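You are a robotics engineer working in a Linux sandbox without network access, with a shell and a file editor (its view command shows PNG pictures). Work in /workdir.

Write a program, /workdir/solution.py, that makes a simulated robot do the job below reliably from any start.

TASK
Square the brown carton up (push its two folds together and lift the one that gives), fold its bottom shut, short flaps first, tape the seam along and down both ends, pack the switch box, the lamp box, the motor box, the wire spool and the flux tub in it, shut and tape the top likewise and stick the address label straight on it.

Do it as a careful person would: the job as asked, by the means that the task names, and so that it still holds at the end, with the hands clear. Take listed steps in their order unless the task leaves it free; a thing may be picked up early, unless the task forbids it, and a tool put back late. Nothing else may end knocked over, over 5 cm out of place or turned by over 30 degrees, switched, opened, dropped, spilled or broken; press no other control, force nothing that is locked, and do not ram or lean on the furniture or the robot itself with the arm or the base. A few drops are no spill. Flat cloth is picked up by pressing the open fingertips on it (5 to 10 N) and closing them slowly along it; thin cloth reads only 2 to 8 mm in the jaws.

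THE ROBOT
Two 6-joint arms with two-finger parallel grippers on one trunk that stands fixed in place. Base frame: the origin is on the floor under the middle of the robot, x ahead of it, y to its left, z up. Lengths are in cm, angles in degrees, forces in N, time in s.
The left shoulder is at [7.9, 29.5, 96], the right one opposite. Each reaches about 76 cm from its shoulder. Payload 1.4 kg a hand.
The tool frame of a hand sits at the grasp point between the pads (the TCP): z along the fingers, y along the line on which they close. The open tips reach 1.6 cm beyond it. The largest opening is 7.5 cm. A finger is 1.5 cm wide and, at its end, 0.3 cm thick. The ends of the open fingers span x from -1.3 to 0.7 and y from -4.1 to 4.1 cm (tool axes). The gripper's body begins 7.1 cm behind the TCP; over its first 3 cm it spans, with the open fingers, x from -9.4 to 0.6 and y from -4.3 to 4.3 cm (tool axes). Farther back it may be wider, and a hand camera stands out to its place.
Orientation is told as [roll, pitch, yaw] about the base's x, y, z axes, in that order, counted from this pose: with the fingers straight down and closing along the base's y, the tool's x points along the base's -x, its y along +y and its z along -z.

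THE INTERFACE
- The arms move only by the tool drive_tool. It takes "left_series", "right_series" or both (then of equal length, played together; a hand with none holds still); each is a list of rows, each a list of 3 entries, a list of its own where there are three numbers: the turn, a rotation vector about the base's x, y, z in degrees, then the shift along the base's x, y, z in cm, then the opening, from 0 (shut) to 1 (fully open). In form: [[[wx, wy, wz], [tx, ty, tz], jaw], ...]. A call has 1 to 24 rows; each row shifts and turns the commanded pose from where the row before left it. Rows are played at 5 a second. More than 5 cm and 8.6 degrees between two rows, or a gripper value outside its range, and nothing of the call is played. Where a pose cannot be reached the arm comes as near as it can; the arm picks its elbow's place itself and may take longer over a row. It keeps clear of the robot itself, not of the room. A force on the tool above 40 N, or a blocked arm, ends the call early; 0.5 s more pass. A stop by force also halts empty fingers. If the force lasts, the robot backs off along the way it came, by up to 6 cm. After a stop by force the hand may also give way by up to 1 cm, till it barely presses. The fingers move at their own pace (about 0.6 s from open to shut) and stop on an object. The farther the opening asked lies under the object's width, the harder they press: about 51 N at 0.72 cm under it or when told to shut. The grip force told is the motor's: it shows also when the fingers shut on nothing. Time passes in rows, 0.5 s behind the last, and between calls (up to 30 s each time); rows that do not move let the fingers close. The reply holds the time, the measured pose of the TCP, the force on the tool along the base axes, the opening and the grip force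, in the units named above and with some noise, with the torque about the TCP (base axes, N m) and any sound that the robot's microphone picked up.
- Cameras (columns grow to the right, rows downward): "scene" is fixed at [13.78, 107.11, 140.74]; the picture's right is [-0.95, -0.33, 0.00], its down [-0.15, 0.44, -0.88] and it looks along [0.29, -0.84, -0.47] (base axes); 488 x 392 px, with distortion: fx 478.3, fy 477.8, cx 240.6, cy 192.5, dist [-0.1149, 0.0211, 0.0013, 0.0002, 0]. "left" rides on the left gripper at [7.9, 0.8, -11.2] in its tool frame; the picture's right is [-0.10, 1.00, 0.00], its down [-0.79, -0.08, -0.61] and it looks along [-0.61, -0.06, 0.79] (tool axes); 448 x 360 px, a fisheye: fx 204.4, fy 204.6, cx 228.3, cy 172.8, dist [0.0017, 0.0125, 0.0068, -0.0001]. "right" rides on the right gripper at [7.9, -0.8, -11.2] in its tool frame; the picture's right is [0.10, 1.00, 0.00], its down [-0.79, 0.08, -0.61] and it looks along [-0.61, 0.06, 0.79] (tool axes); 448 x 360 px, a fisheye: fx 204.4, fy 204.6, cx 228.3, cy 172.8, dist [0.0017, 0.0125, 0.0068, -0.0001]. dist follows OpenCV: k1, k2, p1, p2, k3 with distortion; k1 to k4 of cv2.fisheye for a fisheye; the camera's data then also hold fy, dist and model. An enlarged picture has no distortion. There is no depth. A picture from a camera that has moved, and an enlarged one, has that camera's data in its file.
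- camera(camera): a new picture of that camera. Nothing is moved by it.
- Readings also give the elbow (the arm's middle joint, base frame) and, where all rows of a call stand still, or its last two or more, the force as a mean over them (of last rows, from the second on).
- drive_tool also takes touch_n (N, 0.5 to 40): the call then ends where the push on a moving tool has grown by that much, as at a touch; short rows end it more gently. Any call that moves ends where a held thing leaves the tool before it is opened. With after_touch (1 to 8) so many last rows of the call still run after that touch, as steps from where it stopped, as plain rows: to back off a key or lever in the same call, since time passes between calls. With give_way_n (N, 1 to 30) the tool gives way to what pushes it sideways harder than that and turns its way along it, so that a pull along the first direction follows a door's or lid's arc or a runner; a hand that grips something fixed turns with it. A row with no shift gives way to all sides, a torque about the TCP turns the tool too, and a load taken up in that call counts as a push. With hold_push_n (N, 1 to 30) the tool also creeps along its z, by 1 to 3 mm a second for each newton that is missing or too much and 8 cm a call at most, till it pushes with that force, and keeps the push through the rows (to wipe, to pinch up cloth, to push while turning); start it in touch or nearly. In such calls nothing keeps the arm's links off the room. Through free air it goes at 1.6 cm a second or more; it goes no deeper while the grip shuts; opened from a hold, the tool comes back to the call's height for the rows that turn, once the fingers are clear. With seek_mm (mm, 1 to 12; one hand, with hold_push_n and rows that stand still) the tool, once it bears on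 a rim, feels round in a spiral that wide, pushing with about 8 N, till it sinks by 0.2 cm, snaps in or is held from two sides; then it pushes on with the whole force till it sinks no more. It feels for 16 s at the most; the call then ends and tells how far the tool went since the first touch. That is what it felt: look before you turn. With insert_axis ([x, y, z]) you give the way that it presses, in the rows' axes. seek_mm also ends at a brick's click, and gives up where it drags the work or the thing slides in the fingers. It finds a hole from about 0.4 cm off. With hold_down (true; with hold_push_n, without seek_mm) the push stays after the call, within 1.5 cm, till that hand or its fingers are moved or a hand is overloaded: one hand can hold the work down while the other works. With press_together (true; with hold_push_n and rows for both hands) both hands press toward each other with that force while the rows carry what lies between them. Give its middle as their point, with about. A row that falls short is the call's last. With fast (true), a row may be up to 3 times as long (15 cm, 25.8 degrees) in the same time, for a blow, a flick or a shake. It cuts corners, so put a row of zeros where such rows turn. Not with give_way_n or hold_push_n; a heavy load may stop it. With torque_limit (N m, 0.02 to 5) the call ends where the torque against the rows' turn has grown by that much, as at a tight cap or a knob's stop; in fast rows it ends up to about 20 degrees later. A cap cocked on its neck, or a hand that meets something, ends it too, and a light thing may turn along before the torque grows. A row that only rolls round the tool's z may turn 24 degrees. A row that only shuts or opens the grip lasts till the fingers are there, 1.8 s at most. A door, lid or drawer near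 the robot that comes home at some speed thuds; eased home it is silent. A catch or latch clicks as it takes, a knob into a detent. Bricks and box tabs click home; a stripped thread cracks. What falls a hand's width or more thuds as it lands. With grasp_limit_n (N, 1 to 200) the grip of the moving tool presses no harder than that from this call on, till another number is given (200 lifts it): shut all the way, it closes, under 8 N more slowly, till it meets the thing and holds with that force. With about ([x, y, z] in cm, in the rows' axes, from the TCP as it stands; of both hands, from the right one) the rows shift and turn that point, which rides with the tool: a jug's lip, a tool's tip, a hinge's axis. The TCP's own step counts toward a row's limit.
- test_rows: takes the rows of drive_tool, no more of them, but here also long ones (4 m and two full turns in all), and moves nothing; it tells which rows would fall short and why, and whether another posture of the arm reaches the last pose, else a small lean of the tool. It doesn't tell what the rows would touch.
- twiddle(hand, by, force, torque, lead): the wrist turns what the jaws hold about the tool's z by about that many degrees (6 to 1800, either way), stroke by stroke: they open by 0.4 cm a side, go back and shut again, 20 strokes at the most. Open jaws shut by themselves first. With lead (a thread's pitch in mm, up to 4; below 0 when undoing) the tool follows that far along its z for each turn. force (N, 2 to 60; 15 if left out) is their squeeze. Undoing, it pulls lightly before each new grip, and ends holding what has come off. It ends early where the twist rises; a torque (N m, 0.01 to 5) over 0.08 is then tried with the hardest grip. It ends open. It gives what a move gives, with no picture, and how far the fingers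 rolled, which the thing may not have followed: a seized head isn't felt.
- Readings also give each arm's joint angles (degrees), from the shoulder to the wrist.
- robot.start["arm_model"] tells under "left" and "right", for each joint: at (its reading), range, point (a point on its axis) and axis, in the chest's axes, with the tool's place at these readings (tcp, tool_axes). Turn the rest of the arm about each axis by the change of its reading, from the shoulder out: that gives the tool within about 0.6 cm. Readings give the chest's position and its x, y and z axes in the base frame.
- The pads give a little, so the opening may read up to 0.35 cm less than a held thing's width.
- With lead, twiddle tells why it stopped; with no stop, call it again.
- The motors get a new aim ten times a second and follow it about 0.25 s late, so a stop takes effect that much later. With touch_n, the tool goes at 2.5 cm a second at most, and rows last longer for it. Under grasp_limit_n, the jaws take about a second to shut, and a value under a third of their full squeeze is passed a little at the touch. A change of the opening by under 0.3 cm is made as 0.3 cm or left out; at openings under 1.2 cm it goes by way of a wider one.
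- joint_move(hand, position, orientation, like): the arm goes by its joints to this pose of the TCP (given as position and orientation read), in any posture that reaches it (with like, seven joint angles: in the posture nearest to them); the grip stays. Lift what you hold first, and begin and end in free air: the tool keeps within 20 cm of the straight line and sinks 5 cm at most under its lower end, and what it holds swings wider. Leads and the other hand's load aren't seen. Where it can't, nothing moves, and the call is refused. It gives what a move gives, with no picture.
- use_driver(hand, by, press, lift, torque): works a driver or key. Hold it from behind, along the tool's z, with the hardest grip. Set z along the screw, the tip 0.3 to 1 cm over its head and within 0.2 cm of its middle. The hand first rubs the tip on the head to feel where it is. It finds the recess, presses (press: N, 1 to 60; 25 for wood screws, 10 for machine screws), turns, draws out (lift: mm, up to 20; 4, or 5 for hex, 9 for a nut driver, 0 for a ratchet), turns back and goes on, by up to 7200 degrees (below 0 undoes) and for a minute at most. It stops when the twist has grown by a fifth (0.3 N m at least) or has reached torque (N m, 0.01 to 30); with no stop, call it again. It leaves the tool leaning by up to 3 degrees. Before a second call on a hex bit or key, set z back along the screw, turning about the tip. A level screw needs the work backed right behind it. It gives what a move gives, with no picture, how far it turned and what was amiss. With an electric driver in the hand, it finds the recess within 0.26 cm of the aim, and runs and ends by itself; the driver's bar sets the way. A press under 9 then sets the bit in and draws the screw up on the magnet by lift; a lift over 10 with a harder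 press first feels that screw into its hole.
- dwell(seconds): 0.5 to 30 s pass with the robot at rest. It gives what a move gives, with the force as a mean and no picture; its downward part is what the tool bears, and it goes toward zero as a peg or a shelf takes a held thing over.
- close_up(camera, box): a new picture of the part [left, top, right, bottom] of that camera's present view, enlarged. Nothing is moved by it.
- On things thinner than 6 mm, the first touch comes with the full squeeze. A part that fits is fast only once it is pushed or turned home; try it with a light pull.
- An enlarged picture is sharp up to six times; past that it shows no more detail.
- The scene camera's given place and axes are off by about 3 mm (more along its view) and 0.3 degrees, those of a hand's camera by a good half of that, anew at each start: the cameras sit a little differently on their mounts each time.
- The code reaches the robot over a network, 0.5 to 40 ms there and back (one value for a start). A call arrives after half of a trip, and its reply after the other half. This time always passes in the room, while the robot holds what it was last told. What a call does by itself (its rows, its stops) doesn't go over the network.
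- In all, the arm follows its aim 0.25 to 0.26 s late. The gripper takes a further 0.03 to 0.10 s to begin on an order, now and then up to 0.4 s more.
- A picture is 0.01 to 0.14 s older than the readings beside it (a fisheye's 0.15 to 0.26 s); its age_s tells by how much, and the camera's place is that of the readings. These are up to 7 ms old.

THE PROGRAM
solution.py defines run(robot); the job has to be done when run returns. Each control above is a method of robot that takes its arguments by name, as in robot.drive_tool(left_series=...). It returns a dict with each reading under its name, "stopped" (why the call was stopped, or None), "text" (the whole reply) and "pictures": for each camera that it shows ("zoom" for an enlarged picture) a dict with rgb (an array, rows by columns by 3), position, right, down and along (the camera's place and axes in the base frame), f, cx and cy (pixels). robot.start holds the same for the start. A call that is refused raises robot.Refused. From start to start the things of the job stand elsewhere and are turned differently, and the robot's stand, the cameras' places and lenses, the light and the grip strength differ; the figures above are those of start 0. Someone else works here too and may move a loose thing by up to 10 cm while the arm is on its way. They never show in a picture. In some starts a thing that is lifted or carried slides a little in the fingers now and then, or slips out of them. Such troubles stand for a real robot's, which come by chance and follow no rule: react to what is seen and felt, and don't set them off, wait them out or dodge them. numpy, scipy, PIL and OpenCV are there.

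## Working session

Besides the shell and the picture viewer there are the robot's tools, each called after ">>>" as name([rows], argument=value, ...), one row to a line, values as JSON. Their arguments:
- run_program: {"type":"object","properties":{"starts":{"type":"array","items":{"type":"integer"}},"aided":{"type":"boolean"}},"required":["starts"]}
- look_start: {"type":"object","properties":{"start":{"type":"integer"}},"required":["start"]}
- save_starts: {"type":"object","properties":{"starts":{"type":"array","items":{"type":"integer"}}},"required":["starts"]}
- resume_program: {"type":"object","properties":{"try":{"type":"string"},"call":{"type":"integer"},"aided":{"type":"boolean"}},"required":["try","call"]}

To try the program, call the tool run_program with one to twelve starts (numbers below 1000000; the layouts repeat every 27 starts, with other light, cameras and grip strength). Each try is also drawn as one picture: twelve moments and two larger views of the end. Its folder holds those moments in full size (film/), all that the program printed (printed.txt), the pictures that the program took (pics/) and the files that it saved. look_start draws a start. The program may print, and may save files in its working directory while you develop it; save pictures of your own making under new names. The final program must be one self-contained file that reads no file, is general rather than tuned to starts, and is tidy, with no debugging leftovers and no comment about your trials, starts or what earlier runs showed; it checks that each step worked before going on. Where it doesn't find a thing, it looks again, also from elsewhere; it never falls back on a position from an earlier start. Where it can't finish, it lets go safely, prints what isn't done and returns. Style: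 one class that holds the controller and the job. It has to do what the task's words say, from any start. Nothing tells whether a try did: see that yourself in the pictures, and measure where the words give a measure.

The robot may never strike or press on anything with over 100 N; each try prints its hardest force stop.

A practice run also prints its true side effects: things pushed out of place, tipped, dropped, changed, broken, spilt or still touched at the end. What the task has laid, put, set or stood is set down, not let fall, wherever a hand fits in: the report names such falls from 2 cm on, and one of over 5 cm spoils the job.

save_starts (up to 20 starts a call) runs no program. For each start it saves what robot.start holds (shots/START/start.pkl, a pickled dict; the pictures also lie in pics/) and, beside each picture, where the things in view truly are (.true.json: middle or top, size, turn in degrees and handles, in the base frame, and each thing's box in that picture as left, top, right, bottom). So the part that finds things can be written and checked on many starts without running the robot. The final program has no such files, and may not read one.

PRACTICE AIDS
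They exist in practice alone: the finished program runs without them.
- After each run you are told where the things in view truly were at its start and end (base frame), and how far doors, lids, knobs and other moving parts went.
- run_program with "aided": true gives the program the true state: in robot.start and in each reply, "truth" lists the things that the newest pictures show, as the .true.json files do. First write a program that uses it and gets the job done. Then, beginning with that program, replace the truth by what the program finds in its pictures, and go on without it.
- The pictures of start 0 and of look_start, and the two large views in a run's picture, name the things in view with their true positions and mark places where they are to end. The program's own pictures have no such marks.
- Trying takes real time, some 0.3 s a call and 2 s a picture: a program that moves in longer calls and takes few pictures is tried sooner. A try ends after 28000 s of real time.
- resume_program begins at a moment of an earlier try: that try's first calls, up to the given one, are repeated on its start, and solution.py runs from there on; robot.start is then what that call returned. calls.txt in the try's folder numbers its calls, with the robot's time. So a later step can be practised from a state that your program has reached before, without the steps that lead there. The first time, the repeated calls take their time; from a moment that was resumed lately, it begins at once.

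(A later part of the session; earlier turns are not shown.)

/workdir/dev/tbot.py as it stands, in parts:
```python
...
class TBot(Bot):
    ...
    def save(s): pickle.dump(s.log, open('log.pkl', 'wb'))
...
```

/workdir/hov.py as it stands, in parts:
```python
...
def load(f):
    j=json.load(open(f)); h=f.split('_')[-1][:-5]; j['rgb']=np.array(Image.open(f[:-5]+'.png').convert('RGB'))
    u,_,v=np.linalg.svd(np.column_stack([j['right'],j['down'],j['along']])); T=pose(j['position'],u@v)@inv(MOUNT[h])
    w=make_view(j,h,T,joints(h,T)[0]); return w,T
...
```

>>> run_program(starts=[70203,72914,75618,78324,81026,83702,86409,89112])

```text
start 70203: the program ran to its end; ended at 1283 s after 707 calls; force stops 0; side effects: parcel gun is still touched; picture: runs/136_start70203/film.png
truly, at the start (base frame, cm): brown carton middle [50.7, 14.8, 74.2], turned -77.0 degrees; switch box middle [49.0, 40.7, 75.6], turned -85.0 degrees; brown carton inside top [45.9, 13.7, 81.8], turned -77.0 degrees; lamp box middle [57.4, 44.7, 75.7], turned 4.0 degrees; motor box middle [57.2, 37.1, 76.1], turned -1.0 degrees; wire spool middle [41.4, 44.4, 75.8], turned 92.0 degrees; flux tub middle [41.9, 36.4, 76.3], turned -88.0 degrees; address label middle [49.0, -37.3, 81.5], turned -108.0 degrees; brown carton back bottom flap middle [44.9, -1.9, 75.1], turned to 0.0 degrees (shut 90.0, open 0.0); brown carton right bottom flap middle [45.9, -4.8, 74.4], turned to -0.0 degrees (shut 90.0, open 0.0); brown carton front bottom flap middle [41.6, 12.7, 74.2], turned to 0.0 degrees (shut 90.0, open 0.0); brown carton left bottom flap middle [41.3, 15.7, 74.8], turned to 0.0 degrees (shut 90.0, open 0.0); blue tape gun middle [48.5, -19.3, 76.9], turned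 13.0 degrees; brown carton back wall middle [54.0, 0.2, 75.1], turned to 178.0 degrees (shut 90.0, open 0.0); brown carton left wall middle [50.0, 17.7, 74.8], turned to 2.0 degrees (shut 90.0, open 0.0); order tray middle [49.5, 40.7, 74.6], turned -88.0 degrees
truly, at the end (base frame, cm): brown carton middle [47.0, 7.2, 79.7], turned -34.0 degrees; address label middle [49.0, -37.3, 81.5], turned -108.0 degrees; blue tape gun middle [29.2, -43.3, 93.5], turned 170.0 degrees; order tray middle [49.5, 40.7, 74.6], turned -88.0 degrees; label feeder middle [52.6, -38.5, 77.7], turned -108.0 degrees; brown carton left wall middle [34.1, 6.6, 79.7], turned to 87.4 degrees (shut 90.0, open 0.0); brown carton left top flap middle [37.4, 4.6, 84.9], turned to 90.4 degrees (shut 90.0, open 0.0); brown carton back top flap middle [40.6, -3.5, 87.7], turned to 50.3 degrees (shut 90.0, open 0.0); brown carton back wall middle [38.9, -5.9, 79.7], turned to 92.6 degrees (shut 90.0, open 0.0); brown carton front top flap middle [45.3, 4.8, 87.7], turned to 50.6 degrees (shut 90.0, open 0.0)
truly, parts that move: brown carton back bottom flap turns from 90 (shut) to 0 (open) degrees: 0 at the start, -15.7 to 90.3 on the way, 90 at the end; brown carton right bottom flap turns from 90 (shut) to 0 (open) degrees: -0 at the start, -0 to 160.8 on the way, 89.7 at the end; brown carton front bottom flap turns from 90 (shut) to 0 (open) degrees: 0 at the start, -6.6 to 90.4 on the way, 90 at the end; brown carton left bottom flap turns from 90 (shut) to 0 (open) degrees: 0 at the start, 0 to 155.8 on the way, 89.7 at the end; brown carton back wall turns from 90 (shut) to 0 (open) degrees: 178 at the start, 45 to 178 on the way, 92.6 at the end; brown carton left wall turns from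 90 (shut) to 0 (open) degrees: 2 at the start, 2 to 135 on the way, 87.4 at the end; brown carton left top flap turns from 90 (shut) to 0 (open) degrees: 0 at the start, -79 to 160.9 on the way, 90.4 at the end; brown carton front top flap turns from 90 (shut) to 0 (open) degrees: 0 at the start, -14.9 to 90.3 on the way, 50.6 at the end
Trouble in taping the top: no way is free for the right hand.
While letting go: the tape gun does not come down.
Trouble in taping the top: the tape gun does not come down.
While letting go: the tape gun does not come down.
Trouble in taping the top: the tape gun does not come down.
While letting go: the tape gun does not come down.
Trouble in taping the top: the tape gun does not come down.
While letting go: the tape gun does not come down.
Not done: taping the top, sticking the label on, pressing it down, putting the gun back, taking the hands away.

start 72914: the program ran to its end; ended at 1420 s after 709 calls; force stops 0; side effects: none; picture: runs/136_start72914/film.png
truly, at the start (base frame, cm): brown carton middle [41.3, 12.8, 74.2], turned -93.0 degrees; switch box middle [39.5, 35.5, 75.6], turned -87.0 degrees; brown carton inside top [36.3, 13.0, 81.8], turned -93.0 degrees; lamp box middle [48.0, 39.3, 75.7], turned 2.0 degrees; motor box middle [47.5, 31.7, 76.1], turned -3.0 degrees; wire spool middle [32.0, 39.5, 75.8], turned 90.0 degrees; flux tub middle [32.2, 31.5, 76.3], turned -90.0 degrees; address label middle [41.8, -44.0, 81.5], turned -65.0 degrees; brown carton back bottom flap middle [31.2, -1.7, 75.1], turned to 0.0 degrees (shut 90.0, open 0.0); brown carton back wall middle [40.6, -2.2, 75.1], turned to 178.0 degrees (shut 90.0, open 0.0); brown carton front bottom flap middle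 [31.9, 13.2, 74.2], turned to 0.0 degrees (shut 90.0, open 0.0); order tray middle [40.0, 35.5, 74.6], turned -90.0 degrees; brown carton left bottom flap middle [32.4, 16.2, 74.8], turned to 0.0 degrees (shut 90.0, open 0.0); brown carton left wall middle [41.4, 15.8, 74.8], turned to 2.0 degrees (shut 90.0, open 0.0); brown carton back top flap middle [49.9, -2.6, 75.1], turned to 0.0 degrees (shut 90.0, open 0.0); blue tape gun middle [39.5, -21.9, 76.9], turned 0.0 degrees
truly, at the end (base frame, cm): brown carton middle [42.5, 7.6, 79.7], turned -10.0 degrees; address label middle [40.9, -4.1, 85.5], turned -100.0 degrees; label feeder middle [45.3, -42.4, 77.7], turned -65.0 degrees; order tray middle [40.0, 35.5, 74.6], turned -90.0 degrees; blue tape gun middle [38.7, -22.3, 76.9], turned 0.0 degrees; orange t-shirt middle [53.9, 59.7, 77.1], its own corners (two of the hem, then the upper outer ends) [[57.1, 60.8, 74.9], [54.5, 61.5, 74.1], [48.1, 68.3, 74.1], [56.6, 49.7, 74.2]], the middle of its top edge [49.5, 58.0, 74.2], 21% lying open; brown carton back wall middle [40.5, -7.6, 79.7], turned to 92.6 degrees (shut 90.0, open 0.0); brown carton back top flap middle [41.2, -3.8, 85.3], turned to 90.2 degrees (shut 90.0, open 0.0); brown carton front top flap middle [41.9, 3.9, 85.3], turned to 90.1 degrees (shut 90.0, open 0.0); brown carton left top flap middle [34.8, 1.4, 84.8], turned to 91.7 degrees (shut 90.0, open 0.0); brown carton left wall middle [31.0, 1.9, 79.7], turned to 87.4 degrees (shut 90.0, open 0.0)
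truly, parts that move: brown carton back bottom flap turns from 90 (shut) to 0 (open) degrees: 0 at the start, -15.2 to 90.5 on the way, 90 at the end; brown carton back wall turns from 90 (shut) to 0 (open) degrees: 178 at the start, 45 to 178 on the way, 92.6 at the end; brown carton front bottom flap turns from 90 (shut) to 0 (open) degrees: 0 at the start, 0 to 90.4 on the way, 90 at the end; brown carton left bottom flap turns from 90 (shut) to 0 (open) degrees: 0 at the start, 0 to 158.4 on the way, 89.7 at the end; brown carton left wall turns from 90 (shut) to 0 (open) degrees: 2 at the start, 2 to 135 on the way, 87.4 at the end; brown carton back top flap turns from 90 (shut) to 0 (open) degrees: 0 at the start, -1 to 90.4 on the way, 90.2 at the end; brown carton left top flap turns from 90 (shut) to 0 (open) degrees: 0 at the start, -80.5 to 162 on the way, 91.7 at the end; brown carton front top flap turns from 90 (shut) to 0 (open) degrees: 0 at the start, -17.5 to 90.4 on the way, 90.1 at the end
The label sits 0 degrees off straight.
The carton is packed, taped and labelled.

start 75618: the program ran to its end; ended at 880 s after 449 calls; force stops 0; side effects: none; picture: runs/136_start75618/film.png
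truly, at the start (base frame, cm): brown carton middle [53.4, 14.7, 74.2], turned -100.0 degrees; switch box middle [53.1, 36.5, 75.6], turned -87.0 degrees; brown carton inside top [48.5, 15.6, 81.8], turned -100.0 degrees; lamp box middle [61.6, 40.3, 75.7], turned 2.0 degrees; motor box middle [61.1, 32.7, 76.1], turned -3.0 degrees; wire spool middle [45.6, 40.5, 75.8], turned 90.0 degrees; flux tub middle [45.8, 32.5, 76.3], turned -90.0 degrees; address label middle [57.1, -40.6, 81.5], turned -101.0 degrees; brown carton back bottom flap middle [41.6, 1.6, 75.1], turned to 0.0 degrees (shut 90.0, open 0.0); brown carton right bottom flap middle [41.5, -1.5, 74.4], turned to -0.0 degrees (shut 90.0, open 0.0); brown carton back wall middle [50.8, 0.0, 75.1], turned to 178.0 degrees (shut 90.0, open 0.0); brown carton front bottom flap middle [44.1, 16.3, 74.2], turned to 0.0 degrees (shut 90.0, open 0.0); brown carton left bottom flap middle [45.0, 19.2, 74.8], turned to 0.0 degrees (shut 90.0, open 0.0); brown carton left wall middle [53.9, 17.7, 74.8], turned to 2.0 degrees (shut 90.0, open 0.0); brown carton back top flap middle [60.1, -1.6, 75.1], turned to 0.0 degrees (shut 90.0, open 0.0); blue tape gun middle [54.7, -23.1, 76.9], turned 0.0 degrees
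truly, at the end (base frame, cm): brown carton middle [39.9, -3.2, 87.1], turned -42.0 degrees; switch box middle [53.1, 36.5, 75.6], turned -87.0 degrees; brown carton inside top [45.0, 2.5, 92.1], turned -42.0 degrees; lamp box middle [61.6, 40.3, 75.7], turned 2.0 degrees; motor box middle [61.1, 32.7, 76.1], turned -3.0 degrees; wire spool middle [45.6, 40.5, 75.8], turned 90.0 degrees; flux tub middle [45.8, 32.5, 76.3], turned -90.0 degrees; address label middle [57.1, -40.6, 81.5], turned -101.0 degrees; blue tape gun middle [41.1, -38.4, 76.9], turned -75.0 degrees; order tray middle [53.6, 36.5, 74.6], turned -90.0 degrees; brown carton left wall middle [37.3, 9.5, 87.1], turned to 87.4 degrees (shut 90.0, open 0.0); brown carton left bottom flap middle [40.1, 6.8, 92.3], turned to 90.7 degrees (shut 90.0, open 0.0); label feeder middle [60.9, -41.3, 77.7], turned -101.0 degrees; brown carton left top flap middle [37.4, 9.4, 78.2], turned to 0.3 degrees (shut 90.0, open 0.0); brown carton back bottom flap middle [48.1, 5.0, 92.7], turned to 89.9 degrees (shut 90.0, open 0.0); brown carton back wall middle [50.7, 7.8, 87.1], turned to 92.6 degrees (shut 90.0, open 0.0)
truly, parts that move: brown carton back bottom flap turns from 90 (shut) to 0 (open) degrees: 0 at the start, -14.7 to 90.3 on the way, 89.9 at the end; brown carton right bottom flap turns from 90 (shut) to 0 (open) degrees: -0 at the start, -0 to 158.5 on the way, 90.9 at the end; brown carton back wall turns from 90 (shut) to 0 (open) degrees: 178 at the start, 45 to 178 on the way, 92.6 at the end; brown carton front bottom flap turns from 90 (shut) to 0 (open) degrees: 0 at the start, -3.1 to 90.4 on the way, 90.4 at the end; brown carton left bottom flap turns from 90 (shut) to 0 (open) degrees: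 0 at the start, 0 to 156 on the way, 90.7 at the end; brown carton left wall turns from 90 (shut) to 0 (open) degrees: 2 at the start, 2 to 135 on the way, 87.4 at the end; brown carton back top flap turns from 90 (shut) to 0 (open) degrees: 0 at the start, -1 to 3.8 on the way, -1 at the end; brown carton left top flap turns from 90 (shut) to 0 (open) degrees: 0 at the start, 0 to 0.4 on the way, 0.3 at the end
Trouble in tipping it over: no way is free for the left hand.
Trouble in tipping it over: no way is free for the left hand.
Trouble in tipping it over: no way is free for the left hand.
Trouble in tipping it over: no way is free for the left hand.
Not done: tipping it over, standing it upright, opening its top, packing the flux tub, packing the wire spool, packing the switch box, packing the motor box, packing the lamp box, folding the short flaps of the top, folding the long flaps of the top, taping the top, sticking the label on, pressing it down, putting the gun back, taking the hands away.

start 78324: the program ran to its end; ended at 1330 s after 665 calls; force stops 0; side effects: none; picture: runs/136_start78324/film.png
truly, at the start (base frame, cm): brown carton middle [52.9, 17.7, 74.2], turned -95.0 degrees; switch box middle [48.5, 42.2, 75.6], turned -91.0 degrees; brown carton inside top [48.0, 18.1, 81.8], turned -95.0 degrees; lamp box middle [57.2, 45.4, 75.7], turned -2.0 degrees; motor box middle [56.2, 37.9, 76.1], turned -7.0 degrees; wire spool middle [41.3, 46.7, 75.8], turned 86.0 degrees; flux tub middle [40.9, 38.7, 76.3], turned -94.0 degrees; address label middle [60.6, -36.7, 81.5], turned -85.0 degrees; brown carton back bottom flap middle [42.3, 3.6, 75.1], turned to 0.0 degrees (shut 90.0, open 0.0); brown carton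 right bottom flap middle [42.4, 0.6, 74.4], turned to -0.0 degrees (shut 90.0, open 0.0); brown carton front bottom flap middle [43.6, 18.5, 74.2], turned to 0.0 degrees (shut 90.0, open 0.0); brown carton back wall middle [51.6, 2.8, 75.1], turned to 178.0 degrees (shut 90.0, open 0.0); brown carton left bottom flap middle [44.2, 21.5, 74.8], turned to 0.0 degrees (shut 90.0, open 0.0); blue tape gun middle [48.9, -18.9, 76.9], turned 1.0 degrees; brown carton left wall middle [53.2, 20.7, 74.8], turned to 2.0 degrees (shut 90.0, open 0.0); brown carton back top flap middle [61.0, 2.0, 75.1], turned to 0.0 degrees (shut 90.0, open 0.0)
truly, at the end (base frame, cm): brown carton middle [49.3, 8.7, 79.7], turned -28.0 degrees; address label middle [43.8, -2.7, 85.5], turned -117.0 degrees; order tray middle [49.0, 42.2, 74.6], turned -94.0 degrees; blue tape gun middle [48.0, -19.8, 76.9], turned 1.0 degrees; brown carton left wall middle [36.5, 6.7, 79.7], turned to 87.4 degrees (shut 90.0, open 0.0); brown carton left top flap middle [40.0, 5.1, 84.9], turned to 90.0 degrees (shut 90.0, open 0.0); label feeder middle [64.4, -36.4, 77.7], turned -85.0 degrees; brown carton front top flap middle [47.5, 5.3, 85.3], turned to 90.0 degrees (shut 90.0, open 0.0); brown carton back wall middle [42.7, -5.2, 79.7], turned to 92.6 degrees (shut 90.0, open 0.0)
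truly, parts that move: brown carton back bottom flap turns from 90 (shut) to 0 (open) degrees: 0 at the start, -13.3 to 90.4 on the way, 90 at the end; brown carton right bottom flap turns from 90 (shut) to 0 (open) degrees: -0 at the start, -0 to 161.4 on the way, 89.7 at the end; brown carton front bottom flap turns from 90 (shut) to 0 (open) degrees: 0 at the start, -5.8 to 90.4 on the way, 90 at the end; brown carton back wall turns from 90 (shut) to 0 (open) degrees: 178 at the start, 45 to 178 on the way, 92.6 at the end; brown carton left bottom flap turns from 90 (shut) to 0 (open) degrees: 0 at the start, 0 to 156.6 on the way, 89.7 at the end; brown carton left wall turns from 90 (shut) to 0 (open) degrees: 2 at the start, 2 to 135 on the way, 87.4 at the end; brown carton back top flap turns from 90 (shut) to 0 (open) degrees: 0 at the start, -1.1 to 90.4 on the way, 90.1 at the end; brown carton left top flap turns from 90 (shut) to 0 (open) degrees: 0 at the start, -82.4 to 159.7 on the way, 90 at the end
The label sits 1 degrees off straight.
The carton is packed, taped and labelled.

start 81026: the program ran to its end; ended at 1351 s after 670 calls; force stops 0; side effects: none; picture: runs/136_start81026/film.png
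truly, at the start (base frame, cm): brown carton middle [53.1, 13.4, 74.2], turned -100.0 degrees; switch box middle [46.0, 37.2, 75.6], turned -82.0 degrees; brown carton inside top [48.2, 14.2, 81.8], turned -100.0 degrees; lamp box middle [54.1, 41.8, 75.7], turned 7.0 degrees; motor box middle [54.3, 34.2, 76.1], turned 2.0 degrees; wire spool middle [38.1, 40.5, 75.8], turned 95.0 degrees; flux tub middle [39.1, 32.6, 76.3], turned -85.0 degrees; address label middle [58.7, -40.4, 81.5], turned -93.0 degrees; brown carton back bottom flap middle [41.2, 0.2, 75.1], turned to 0.0 degrees (shut 90.0, open 0.0); brown carton back wall middle [50.5, -1.4, 75.1], turned to 178.0 degrees (shut 90.0, open 0.0); brown carton front bottom flap middle [43.8, 15.0, 74.2], turned to 0.0 degrees (shut 90.0, open 0.0); brown carton left bottom flap middle [44.7, 17.9, 74.8], turned to 0.0 degrees (shut 90.0, open 0.0); order tray middle [46.5, 37.3, 74.6], turned -85.0 degrees; brown carton left wall middle [53.6, 16.4, 74.8], turned to 2.0 degrees (shut 90.0, open 0.0); blue tape gun middle [49.9, -22.2, 76.9], turned 14.0 degrees; brown carton back top flap middle [59.7, -3.0, 75.1], turned to 0.0 degrees (shut 90.0, open 0.0)
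truly, at the end (base frame, cm): brown carton middle [47.5, 5.9, 79.7], turned -33.0 degrees; address label middle [41.2, -4.2, 85.5], turned -122.0 degrees; order tray middle [46.5, 37.3, 74.6], turned -85.0 degrees; blue tape gun middle [49.4, -22.8, 76.9], turned 14.0 degrees; label feeder middle [62.5, -40.6, 77.7], turned -93.0 degrees; brown carton back wall middle [39.6, -7.3, 79.7], turned to 92.6 degrees (shut 90.0, open 0.0); brown carton left wall middle [34.6, 5.2, 79.7], turned to 87.4 degrees (shut 90.0, open 0.0); brown carton left top flap middle [37.9, 3.2, 84.7], turned to 93.3 degrees (shut 90.0, open 0.0); brown carton back top flap middle [41.7, -4.1, 85.3], turned to 90.2 degrees (shut 90.0, open 0.0); brown carton front top flap middle [45.4, 2.7, 85.3], turned to 90.2 degrees (shut 90.0, open 0.0); orange t-shirt middle [63.9, 59.7, 77.1], its own corners (two of the hem, then the upper outer ends) [[67.1, 60.8, 74.9], [64.5, 61.5, 74.1], [58.1, 68.3, 74.1], [66.6, 49.7, 74.2]], the middle of its top edge [59.5, 58.0, 74.2], 21% lying open
truly, parts that move: brown carton back bottom flap turns from 90 (shut) to 0 (open) degrees: 0 at the start, -15.6 to 90.4 on the way, 90 at the end; brown carton back wall turns from 90 (shut) to 0 (open) degrees: 178 at the start, 45 to 178 on the way, 92.6 at the end; brown carton front bottom flap turns from 90 (shut) to 0 (open) degrees: 0 at the start, -2.8 to 90.4 on the way, 90 at the end; brown carton left bottom flap turns from 90 (shut) to 0 (open) degrees: 0 at the start, 0 to 155.7 on the way, 89.7 at the end; brown carton left wall turns from 90 (shut) to 0 (open) degrees: 2 at the start, 2 to 135 on the way, 87.4 at the end; brown carton back top flap turns from 90 (shut) to 0 (open) degrees: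 0 at the start, -1.3 to 90.4 on the way, 90.2 at the end; brown carton left top flap turns from 90 (shut) to 0 (open) degrees: 0 at the start, -82.3 to 165.7 on the way, 93.3 at the end; brown carton front top flap turns from 90 (shut) to 0 (open) degrees: 0 at the start, -14.9 to 90.4 on the way, 90.2 at the end
The label sits 1 degrees off straight.
The carton is packed, taped and labelled.

start 83702: the program ran to its end; ended at 1356 s after 679 calls; force stops 0; side effects: none; picture: runs/136_start83702/film.png
truly, at the start (base frame, cm): brown carton middle [46.4, 21.2, 74.2], turned -77.0 degrees; switch box middle [41.8, 46.7, 75.6], turned 110.0 degrees; brown carton inside top [41.6, 20.1, 81.8], turned -77.0 degrees; lamp box middle [34.8, 40.6, 75.7], turned -161.0 degrees; motor box middle [33.0, 48.0, 76.1], turned -166.0 degrees; wire spool middle [50.1, 45.1, 75.8], turned -73.0 degrees; flux tub middle [47.6, 52.7, 76.3], turned 107.0 degrees; address label middle [49.0, -30.8, 81.5], turned -85.0 degrees; brown carton back bottom flap middle [40.6, 4.5, 75.1], turned to 0.0 degrees (shut 90.0, open 0.0); order tray middle [41.3, 46.6, 74.6], turned 107.0 degrees; brown carton right bottom flap middle [41.6, 1.6, 74.4], turned to -0.0 degrees (shut 90.0, open 0.0); brown carton front bottom flap middle [37.3, 19.1, 74.2], turned to 0.0 degrees (shut 90.0, open 0.0); brown carton left bottom flap middle [37.0, 22.1, 74.8], turned to 0.0 degrees (shut 90.0, open 0.0); brown carton back wall middle [49.7, 6.6, 75.1], turned to 178.0 degrees (shut 90.0, open 0.0); brown carton left wall middle [45.8, 24.1, 74.8], turned to 2.0 degrees (shut 90.0, open 0.0); blue tape gun middle [47.9, -14.2, 76.9], turned 0.0 degrees
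truly, at the end (base frame, cm): brown carton middle [51.9, 13.0, 79.7], turned -30.0 degrees; address label middle [46.3, 2.2, 85.5], turned -120.0 degrees; order tray middle [41.3, 46.6, 74.6], turned 107.0 degrees; label feeder middle [52.7, -30.4, 77.7], turned -85.0 degrees; brown carton left wall middle [39.1, 11.5, 79.7], turned to 87.5 degrees (shut 90.0, open 0.0); brown carton left top flap middle [42.5, 9.8, 84.8], turned to 91.5 degrees (shut 90.0, open 0.0); blue tape gun middle [46.6, -15.2, 76.9], turned 0.0 degrees; brown carton front top flap middle [50.0, 9.7, 85.3], turned to 90.1 degrees (shut 90.0, open 0.0); brown carton back top flap middle [46.7, 2.7, 85.3], turned to 90.1 degrees (shut 90.0, open 0.0)
truly, parts that move: brown carton back bottom flap turns from 90 (shut) to 0 (open) degrees: 0 at the start, -13.6 to 90.4 on the way, 90 at the end; brown carton right bottom flap turns from 90 (shut) to 0 (open) degrees: -0 at the start, -0 to 163.8 on the way, 89.7 at the end; brown carton front bottom flap turns from 90 (shut) to 0 (open) degrees: 0 at the start, -3.1 to 90.4 on the way, 90 at the end; brown carton left bottom flap turns from 90 (shut) to 0 (open) degrees: 0 at the start, 0 to 156 on the way, 89.7 at the end; brown carton back wall turns from 90 (shut) to 0 (open) degrees: 178 at the start, 45 to 178 on the way, 92.5 at the end; brown carton left wall turns from 90 (shut) to 0 (open) degrees: 2 at the start, 2 to 135 on the way, 87.5 at the end; brown carton left top flap turns from 90 (shut) to 0 (open) degrees: 0 at the start, -81.1 to 163.2 on the way, 91.5 at the end; brown carton front top flap turns from 90 (shut) to 0 (open) degrees: 0 at the start, -15.9 to 90.4 on the way, 90.1 at the end
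The label sits 1 degrees off straight.
The carton is packed, taped and labelled.

start 86409: the program ran to its end; ended at 1398 s after 696 calls; force stops 0; side effects: none; picture: runs/136_start86409/film.png
truly, at the start (base frame, cm): brown carton middle [52.2, 11.1, 74.2], turned -93.0 degrees; switch box middle [54.5, 35.5, 75.6], turned -87.0 degrees; brown carton inside top [47.2, 11.3, 81.8], turned -93.0 degrees; lamp box middle [63.0, 39.3, 75.7], turned 2.0 degrees; motor box middle [62.5, 31.7, 76.1], turned -3.0 degrees; wire spool middle [47.0, 39.5, 75.8], turned 90.0 degrees; flux tub middle [47.2, 31.5, 76.3], turned -90.0 degrees; address label middle [54.4, -43.1, 81.5], turned -57.0 degrees; brown carton back bottom flap middle [42.1, -3.4, 75.1], turned to 0.0 degrees (shut 90.0, open 0.0); brown carton right bottom flap middle [42.3, -6.5, 74.4], turned to -0.0 degrees (shut 90.0, open 0.0); brown carton front bottom flap middle [42.8, 11.5, 74.2], turned to 0.0 degrees (shut 90.0, open 0.0); brown carton left bottom flap middle [43.4, 14.5, 74.8], turned to 0.0 degrees (shut 90.0, open 0.0); brown carton back wall middle [51.4, -3.9, 75.1], turned to 178.0 degrees (shut 90.0, open 0.0); order tray middle [55.0, 35.5, 74.6], turned -90.0 degrees; brown carton left wall middle [52.3, 14.1, 74.8], turned to 2.0 degrees (shut 90.0, open 0.0); brown carton back top flap middle [60.8, -4.4, 75.1], turned to 0.0 degrees (shut 90.0, open 0.0)
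truly, at the end (base frame, cm): brown carton middle [43.6, 7.8, 79.7], turned 0.0 degrees; address label middle [43.8, -3.9, 85.5], turned -90.0 degrees; label feeder middle [57.6, -41.0, 77.7], turned -57.0 degrees; order tray middle [55.0, 35.5, 74.6], turned -90.0 degrees; blue tape gun middle [53.4, -22.2, 76.9], turned -3.0 degrees; brown carton back wall middle [44.2, -7.6, 79.7], turned to 92.6 degrees (shut 90.0, open 0.0); brown carton front top flap middle [43.6, 4.0, 85.3], turned to 90.1 degrees (shut 90.0, open 0.0); brown carton back top flap middle [44.2, -3.8, 85.3], turned to 90.0 degrees (shut 90.0, open 0.0); brown carton left top flap middle [37.0, 0.3, 84.8], turned to 91.9 degrees (shut 90.0, open 0.0)
truly, parts that move: brown carton back bottom flap turns from 90 (shut) to 0 (open) degrees: 0 at the start, -16.3 to 90.3 on the way, 90 at the end; brown carton right bottom flap turns from 90 (shut) to 0 (open) degrees: -0 at the start, -0 to 159.1 on the way, 89.7 at the end; brown carton front bottom flap turns from 90 (shut) to 0 (open) degrees: 0 at the start, -2.8 to 90.3 on the way, 90 at the end; brown carton left bottom flap turns from 90 (shut) to 0 (open) degrees: 0 at the start, 0 to 156.2 on the way, 89.7 at the end; brown carton back wall turns from 90 (shut) to 0 (open) degrees: 178 at the start, 45 to 178 on the way, 92.6 at the end; brown carton left wall turns from 90 (shut) to 0 (open) degrees: 2 at the start, 2 to 135 on the way, 87.4 at the end; brown carton back top flap turns from 90 (shut) to 0 (open) degrees: 0 at the start, -0.6 to 90.4 on the way, 90 at the end; brown carton left top flap turns from 90 (shut) to 0 (open) degrees: 0 at the start, -81.3 to 163.2 on the way, 91.9 at the end
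The label sits 0 degrees off straight.
The carton is packed, taped and labelled.

start 89112: the program ran to its end; ended at 1411 s after 696 calls; force stops 0; side effects: none; picture: runs/136_start89112/film.png
truly, at the start (base frame, cm): brown carton middle [48.1, 15.9, 74.2], turned -91.0 degrees; switch box middle [49.5, 40.5, 75.6], turned -87.0 degrees; brown carton inside top [43.2, 15.9, 81.8], turned -91.0 degrees; lamp box middle [58.0, 44.3, 75.7], turned 2.0 degrees; motor box middle [57.5, 36.7, 76.1], turned -3.0 degrees; wire spool middle [42.0, 44.5, 75.8], turned 90.0 degrees; flux tub middle [42.2, 36.5, 76.3], turned -90.0 degrees; address label middle [57.8, -33.7, 81.5], turned -87.0 degrees; brown carton back bottom flap middle [38.5, 1.0, 75.1], turned to 0.0 degrees (shut 90.0, open 0.0); brown carton front bottom flap middle [38.8, 16.0, 74.2], turned to 0.0 degrees (shut 90.0, open 0.0); brown carton left bottom flap middle [39.2, 19.0, 74.8], turned to 0.0 degrees (shut 90.0, open 0.0); brown carton back wall middle [47.9, 0.9, 75.1], turned to 178.0 degrees (shut 90.0, open 0.0); brown carton left wall middle [48.2, 18.9, 74.8], turned to 2.0 degrees (shut 90.0, open 0.0); blue tape gun middle [48.9, -16.9, 76.9], turned 1.0 degrees; brown carton back top flap middle [57.3, 0.7, 75.1], turned to 0.0 degrees (shut 90.0, open 0.0); brown carton left top flap middle [57.2, 18.8, 74.8], turned to 0.0 degrees (shut 90.0, open 0.0)
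truly, at the end (base frame, cm): brown carton middle [48.2, 11.6, 79.7], turned -22.0 degrees; address label middle [44.1, 0.3, 85.5], turned -112.0 degrees; order tray middle [50.0, 40.5, 74.6], turned -90.0 degrees; brown carton left top flap middle [39.3, 7.2, 84.8], turned to 91.9 degrees (shut 90.0, open 0.0); brown carton left wall middle [35.7, 8.4, 79.7], turned to 87.4 degrees (shut 90.0, open 0.0); label feeder middle [61.6, -33.5, 77.7], turned -87.0 degrees; blue tape gun middle [48.7, -17.3, 76.9], turned 1.0 degrees; brown carton front top flap middle [46.7, 8.1, 85.3], turned to 90.1 degrees (shut 90.0, open 0.0)
truly, parts that move: brown carton back bottom flap turns from 90 (shut) to 0 (open) degrees: 0 at the start, -15.3 to 90.3 on the way, 90 at the end; brown carton front bottom flap turns from 90 (shut) to 0 (open) degrees: 0 at the start, -1.5 to 90.4 on the way, 90 at the end; brown carton left bottom flap turns from 90 (shut) to 0 (open) degrees: 0 at the start, 0 to 156.3 on the way, 89.7 at the end; brown carton back wall turns from 90 (shut) to 0 (open) degrees: 178 at the start, 45 to 178 on the way, 92.6 at the end; brown carton left wall turns from 90 (shut) to 0 (open) degrees: 2 at the start, 2 to 135 on the way, 87.4 at the end; brown carton back top flap turns from 90 (shut) to 0 (open) degrees: 0 at the start, -1.8 to 90.4 on the way, 90.1 at the end; brown carton left top flap turns from 90 (shut) to 0 (open) degrees: 0 at the start, -81.6 to 163.8 on the way, 91.9 at the end; brown carton front top flap turns from 90 (shut) to 0 (open) degrees: 0 at the start, -14.7 to 90.4 on the way, 90.1 at the end
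The label sits 0 degrees off straight.
The carton is packed, taped and labelled.
```

```bash
cd /workdir && cat > lastpics.py <<'E'
import glob,json,sys
from PIL import Image,ImageDraw
fs=sorted(glob.glob(sys.argv[1]+'/pics/*.json'),key=lambda f:int(f.split('/')[-1].split('_')[0]))[int(sys.argv[2]):][:20]
W,H=270,217
M=Image.new('RGB',(W*5,H*4))
for i,f in enumerate(fs):
    j=json.load(open(f))
    im=Image.open(f[:-5]+'.png').convert('RGB').resize((W,H))
    ImageDraw.Draw(im).text((3,3),f.split('/')[-1][:-5]+' '+str([round(x) for x in j.get('position',[])]),fill='yellow')
    M.paste(im,(W*(i%5),H*(i//5)))
M.save(sys.argv[3])
E
grep -c camera runs/136_start70203/calls.txt; tail -135 runs/136_start70203/calls.txt | awk '{printf "%s:%s ", $1, substr($4,1,3)}'; echo; tail -60 runs/136_start75618/calls.txt | awk '{printf "%s:%s ", $1, substr($4,1,3)}'; python lastpics.py runs/136_start70203 -36 m1.png; python lastpics.py runs/136_start75618 -15 m2.png; sed -n '886,932p;1146,1222p;1467,1498p;1591,1680p' final.py
```

```text
191
573:dwe 574:joi 575:dri 576:dri 577:dwe 578:joi 579:cam 580:dri 581:dri 582:cam 583:dri 584:dri 585:dri 586:cam 587:dri 588:cam 589:dri 590:cam 591:dri 592:cam 593:dri 594:dri 595:cam 596:dri 597:cam 598:dri 599:cam 600:dri 601:cam 602:dri 603:cam 604:dri 605:dwe 606:joi 607:cam 608:dri 609:dri 610:cam 611:dri 612:cam 613:dri 614:cam 615:dri 616:cam 617:dri 618:cam 619:dri 620:cam 621:dri 622:cam 623:dri 624:cam 625:dri 626:cam 627:dri 628:cam 629:dri 630:dwe 631:joi 632:dri 633:dri 634:dwe 635:joi 636:cam 637:dri 638:dri 639:cam 640:dri 641:dri 642:dri 643:cam 644:dri 645:cam 646:dri 647:cam 648:dri 649:cam 650:dri 651:dri 652:cam 653:dri 654:cam 655:dri 656:cam 657:dri 658:cam 659:dri 660:cam 661:dri 662:dwe 663:joi 664:cam 665:dri 666:dri 667:cam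 668:dri 669:cam 670:dri 671:cam 672:dri 673:cam 674:dri 675:cam 676:dri 677:cam 678:dri 679:cam 680:dri 681:cam 682:dri 683:cam 684:dri 685:cam 686:dri 687:dwe 688:joi 689:dri 690:dri 691:dwe 692:joi 693:cam 694:dri 695:dri 696:cam 697:dri 698:dri 699:dri 700:cam 701:dri 702:cam 703:dri 704:cam 705:dri 706:cam 707:dri 
390:dri 391:dri 392:cam 393:dri 394:cam 395:dri 396:cam 397:dwe 398:joi 399:dri 400:dri 401:dwe 402:joi 403:dri 404:dri 405:dri 406:dri 407:dri 408:dri 409:cam 410:dri 411:cam 412:dwe 413:joi 414:dri 415:dri 416:dwe 417:joi 418:dri 419:dri 420:dri 421:dri 422:dri 423:cam 424:dri 425:cam 426:dwe 427:joi 428:dri 429:dri 430:dwe 431:joi 432:dri 433:dri 434:dri 435:dri 436:dri 437:cam 438:dri 439:cam 440:dwe 441:joi 442:dri 443:dri 444:dwe 445:joi 446:dri 447:dri 448:dri 449:dri LABEL_LINES = oblong(0, 9, -2.8, 2.8, 0, .4)
LABEL_Y = -4.3
PEEL = np.array([[-.3, 0, 1], [-1, 0, 2.5], [-2, 0, 4.5], [-4, 0, 7.5]])


def gun_on_carton(S, x, z, lean):
    """The gun's pose with its roller at x, z over the seam."""
    axes = spin(1, -lean) @ np.column_stack([-Z, X, -Y])
    return S @ pose([x, 0, z] - axes @ ROLLER, axes)


def lean_of(grasp):
    return np.degrees(np.arcsin(grasp[0, 2]))


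def leaning(grasp, lean):
    """This grasp with the fingers leaning so far toward the gun's head."""
    return pose(grasp[:3, 3], spin(1, lean_of(grasp) - lean) @ grasp[:3, :3])


def swung_grasp(view, T, grasp):
    """The grasp with the lean that the gun's blue parts show in the view of the hand at T, if its head has dropped; else None."""
    blue = (likeness(view.rgb, 'blue') > .15) - .5

    def cover(lean):
        mask = np.zeros(blue.shape, np.uint8)
        for P in (app(inv(leaning(grasp, lean)), part) for part in GUN_BLUE):
            if P[:, 0].max() > 1:
                cv2.fillConvexPoly(mask, cv2.convexHull(project(view, app(T, P[P[:, 0] > 1])).astype(np.int32)), 1)
        return (blue * mask).sum()

    lean = max(range(0, 61, 2), key=cover)
    return leaning(grasp, lean) if lean > lean_of(grasp) + 16 else None


def fit_grasp(view, T, grasp):
    """The tool's pose on the gun as the view of the hand at T shows it."""
    def seat(g):
        return pose(g[..., :3], spin(1, g[..., 3])) @ inv(grasp)

    def model(g):
        return carried(T @ seat(g) @ inv(GUN_MIDDLE), GUN_LINES)

    best, score = fit([view], model, np.zeros(4), [.4, .08, .3, 6], blurs=(.4, .3, .2, .1, .05, 0, 0), tries=500)
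    return inv(seat(best)) if score > .7 else grasp



    def see(self, hand):
        picture = self.call('camera', camera=hand)['pictures'][hand]
        view = make_view(picture, hand, self.read(hand), joints(hand, self.read(hand))[0])
        place_views([view], self.error)
        (own, radii), (other, others) = (arm_balls(h, self.posture(h), hand_balls(h, self.width(h))) for h in (hand, OTHER[hand]))
        view.free = free_pixels(view, np.vstack([own, other]), np.r_[radii, others + .7])
        view.rgb = (view.rgb * self.gain[hand]).astype(np.float32)
        self.mount[hand] = view.mount
        return view

    def look(self, hand, target, far, azimuth=0, elevation=90, leeway=25):
        """A picture of the target from about this direction and distance, as far as the arm gets there with ease."""
        G = grid(np.arange(-180, 180, 15), np.arange(35, 86, 10), np.arange(-180, 180, 20), [.85, 1, 1.15])
        back = spin(2, G[:, 0]) @ spin(1, -G[:, 1])
        T = pose(target + far * G[:, 3:] * back[..., 0], back @ spin(1, -90) @ spin(2, G[:, 2]) @ spin(0, -22)) @ inv(self.mount[hand])
        Q, margin = self.reach(hand, T)
        aside = np.degrees(norm(back[..., 0] - spin(2, azimuth) @ spin(1, -elevation) @ X))
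        ease = np.minimum(margin, 15) / 4 - 9 * (margin < 3) - norm((Q - self.posture(hand)) * JOINT_LEVERS) / 25 - (aside / leeway) ** 2 - 6 * np.abs(G[:, 3] - 1)
        best = np.argsort(-ease)[:250]
        gap = clearance(hand, Q[best], self.balls(hand), self.room(), self.arm(OTHER[hand]))
        self.travel(hand, T[best[np.argmax(ease[best] + 3 * np.minimum(gap, 3.5))]])
        return self.see(hand)

    def find(self, name, hand):
        """Looks for a thing round its last place, from several sides if need be."""
        last, views = self.places[name], []
        size = norm(THINGS[name].lines[:, :2]).max()
        for far, azimuth, elevation in ((22, 0, 90), (26, 120, 60), (30, -120, 60)):
            views.append(self.look(hand, app(last, Z * THINGS[name].level), far + .6 * size, azimuth, elevation))
            T, kind = locate(views, kinds_of(name), area_round(last, size + 14), last[2, 3])
            if T is not None:
                self.places[name], self.kinds[name] = T, kind
                return T
        raise RuntimeError('the %s is not to be seen' % name)

    def glance(self, name, hand):
        """A thing's pose near its last place as the hand sees it from where it is, or None."""
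        last, kind = self.places[name], self.kinds[name]
        return locate([self.see(hand)], [kind], area_round(last, norm(kind.lines[:, :2]).max() + 3), last[2, 3])[0]

    def still_there(self, name, hand):
        """Checks a thing's place from where the hand hovers; if it is off, puts it right or finds it anew."""
        last, T = self.places[name], self.glance(name, hand)
        if T is None or abs(wrap(yaw_of(T) - yaw_of(last), 180)) > 6 + 90 * (len(THINGS[name].yaws) == 1):
            self.find(name, hand)
        elif norm((T - last)[:2, 3]) > .8:
            self.places[name] = shifted(last, (T - last)[:3, 3] * [1, 1, 0])
        else:
            return True
        return False

    def come_down(self, name, hand, T, attempt):
        """Lowers the open fingers round a thing; if they land on something or it has moved, they rise again and it is found anew."""
        self.drive({hand: T}, 1.5, 2)
        high, seen = (self.tool(hand) - T)[2, 3], self.glance(name, hand)
        if high < .8 + .2 * attempt and (seen is None or norm((seen - self.places[name])[:2, 3]) < 1.5 + attempt):
            self.arrive(hand, T)
            return True
        self.nudge(hand, 6 * Z)
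        self.find(name, hand)
        return False

    def measure_carton(self, worked=(), doubt=1.2, before=None):
        """Fits the carton to a picture from each hand and returns these; it may also have moved far, or have stayed as it was before."""
        for elevation in (50, 65, 40, 55):
            middle = app(rim(self.box), -Z * (2 if self.box.lying else 4 if self.box.numbers[4:].min() > 80 else 1))
            views = [self.look(hand, middle, 37, azimuth, elevation, 15) for hand, azimuth in zip(HANDS, (120, -80))]
            box, score = fit_carton(views, self.box, doubt, worked)
            rival = max((fitted for guess in (self.box, before) if guess for fitted in search_carton(views, guess, worked)), key=lambda b: evidence(views, b))
            if evidence(views, rival) > 1.25 * evidence(views, box) + 10:
                self.box, doubt = rival, 1.2
            elif score > .3:
                self.box = box
                return views
        raise RuntimeError('the carton is not to be seen')

    def slide_carton(self, goal):
        """Takes the standing carton by its long walls between two fingertips and slides it to this place."""
        start, axes = self.box.numbers[:3].copy(), {}

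        def contact(hand, s, gap=0, R=None):
            wall = rim(self.box, start + s * (goal - start)) @ turn(2, 90 + 90 * SIDE[hand])
            return wall @ tip_pose([0, -8.15 - gap, -.45 * self.box.depth], axes[hand] if R is None else R), wall[:3, :3]

        G = grid(np.arange(-45, 46, 15), np.arange(15, 46, 10), np.arange(-180, 180, 30))
        stances = spin(2, 90 + G[:, 0]) @ spin(1, G[:, 1]) @ zy(X, Y) @ spin(2, G[:, 2])
        for hand in HANDS:
            Q, margin = self.reach(hand, np.array([contact(hand, s, gap, stances)[0] for s, gap in ((0, 0), (0, 2.5), (.5, 0), (1, 0), (1, 2.5))]))
            balls = hand_balls(hand, 0)
            gap = np.minimum(clearance(hand, Q[0], balls[balls[:, 2] < -1], plates(self.box)), clearance(hand, Q, balls, self.room('carton')).min(0))
            axes[hand] = stances[np.argmax(np.minimum(margin.min(0), 12) / 3 + 3 * np.minimum(gap, 1.5) - np.abs(G[:, :2]) @ [.02, .02])]
            self.travel(hand, contact(hand, 0, 2.5)[0], 0)
        self.drive({hand: contact(hand, 0)[0] for hand in HANDS}, 1)
        self.lead(contact, [0, *np.linspace(0, 1, int(norm((goal - start) / [2.5, 2.5, 8])) + 2), 1], 4 * Y, [-3, 4, -1], [3, 4, 1])
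        self.drive({hand: contact(hand, 1, 2.5)[0] for hand in HANDS}, 1)
        self.box.numbers[:3] = goal
        self.measure_carton(doubt=1.5)

    def set_carton_right(self):
        """Keeps the carton square and on the working spot, where the arms reach all of it."""
        for _ in range(4):
            if self.box.depth == OPEN_DEPTH and self.box.numbers[4:].max() < 45 and not -6 < self.box.numbers[3] < 3:
                self.true_up()
            elif (np.abs(self.box.numbers[:3] - self.spot) > [2.8, 3.5, 8]).any():
                self.slide_carton(self.spot)

    # ------------------------------------------------------------ flaps

    def tape(self):
        """Tapes the seam, and once more if the pictures show a gap."""
        for again in (False, True):
            self.set_carton_right()
            self.box.numbers[6:] = 50
            self.run_tape()
            views = self.measure_carton()
            views.append(self.look('right', app(rim(self.box), [10.85, 0, -2]), 20, self.box.numbers[2] - 45, 40, 15))
            seam, *ends = tape_shown(views, self.box)
            if seam > .85 and min(ends) > .45 or again and seam > .6:
                return
        raise RuntimeError('the tape does not hold')

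    def run_tape(self):
        """Holds the long flaps shut with the left hand and rolls the tape up one end, along the seam and down the other."""
        self.retire('left')
        self.take_gun(TAPING_GRASP)
        S = rim(self.box)
        self.travel('right', gun_on_carton(S, 14.5, -5, -20) @ self.grasp)
        self.check_gun()
        if lean_of(self.grasp) > 17:
            raise RuntimeError('the tape gun has turned in the fingers')
        self.travel('left', S @ tip_pose([-7.5, 0, 7.8], END_HOLD), .9)
        for z, jaw, force in ((4.3, .8, 0), (2.5, .65, 5), (1, .5, 10), (.2, .42, 13)):
            self.jaw['left'] = jaw
            self.press_down(S @ tip_pose([-7.5, 0, z], END_HOLD), force)
        self.box.numbers[4:] = 90
        if self.roll(S, TAPE_START)[0] > 10.6:
            self.roll(S, [(8, 2.4, -20, 0, 0), (8.5, 2, -20, 0, 0)])
        self.check_gun()
        self.roll(S, TAPE_FIRST_HALF)
        self.drive({'left': [S @ tip_pose([-8, 0, z], END_HOLD) for z in (0, 3)]}, 1)
        side = SIDE_HOLDS[np.argmax(np.minimum(self.reach('left', S @ tip_pose([-1, 6.5, 3], SIDE_HOLDS))[1], 10))]
        self.travel('left', S @ tip_pose([-1, 6.5, 3], side), 0)
        self.press_down(S @ tip_pose([-1, 5.7, .5], side), 14)
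        self.check_gun()
        self.roll(S, TAPE_SECOND_HALF)
        for z, push in ((-5.6, 6.5), (-6.1, 8.5), (-6.6, 10.5)):
            self.roll(S, [(-12.1, z, 54, push, 0)])
            if 'rip' in self.sounds():
                break
        for lean, push in ((52, 3), (44, 3), (36, 3), (30, 4), (24, 5), (18, 6)):
            self.roll(S, [(-12.1, z, lean, push, 0)])
            if 'snap' in self.sounds():
                break
        self.roll(S, [(-12.3, z, lean, 0, 0), (-16.5, z, lean, 0, 0)])
        self.drive({'left': [S @ tip_pose(p, side) for p in ([-1, 5.7, .5], [-1, 6.2, 3.5])]})
        self.retire('left')
        self.drive({'right': self.bearing('right', gun_on_carton(S, -18, 4, lean) @ self.grasp)}, 2)
        self.put_gun(self.gun_spot)

    # ------------------------------------------------------------ turning the carton over

    def lay_down(self):
        for _ in range(4):
            if self.box.lying:
                return
            self.set_carton_right()
            self.tip_over()
        raise RuntimeError('the carton does not tip over')

    def tip_over(self):
        """Tips the carton between two fingertips, and lets its taped end down on the far one."""
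        before, G = self.box, flat(*self.box.numbers[:3])
        stances = {hand: G[:3, :3] @ TIP_STANCES[hand] for hand in HANDS}

        def tilted(angle):
            return G @ pose([0, 7.85 - 17.2 * min(angle / 48, 1), 0], spin(0, -angle))

        def pin(hand, angle, gap, force):
            K = tilted(angle)
            out = K[:3, 1] * SIDE[hand]
            p = app(K, [0, 0, 13.3] if hand == 'left' else [0, -15.7, 16.7]) + out * (.3 + gap)
            return loaded(hand, tip_pose(p, stances[hand]), (-out * force, p))

        for hand in HANDS:
            self.travel(hand, pin(hand, 0, 2.5, 0), 0)
        self.drive({hand: [pin(hand, 0, 0, 0)] + [pin(hand, angle, 0, 4 * (angle < 50)) for angle in np.linspace(0, 54, 15)] for hand in HANDS}, 1)
        self.nudge('right', 4 * Z - 4 * G[:3, 1])
        way = []
        for angle in range(60, 91, 6):
            back = np.interp(angle, [54, 84, 90], [4.5, 2, -1.5])
            p = app(tilted(angle), OPEN_DEPTH * Z) + back * stances['left'][:, 2] - Z * (.8 + .25 * back)
            way.append(tip_pose(np.maximum(p, [-99, -99, TABLE + 1.6]), stances['left']))
        self.drive({'left': way}, .6)
        self.nudge('left', 2 * G[:3, 1] + 7 * Z)
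        self.box = carton(*app(G, [0, -3.2, 0])[:2], before.numbers[2] + 2.5, -before.numbers[3], depth=SHUT_DEPTH, lying=True)
        self.measure_carton(doubt=2.5, before=before)

    # ------------------------------------------------------------ packing
```

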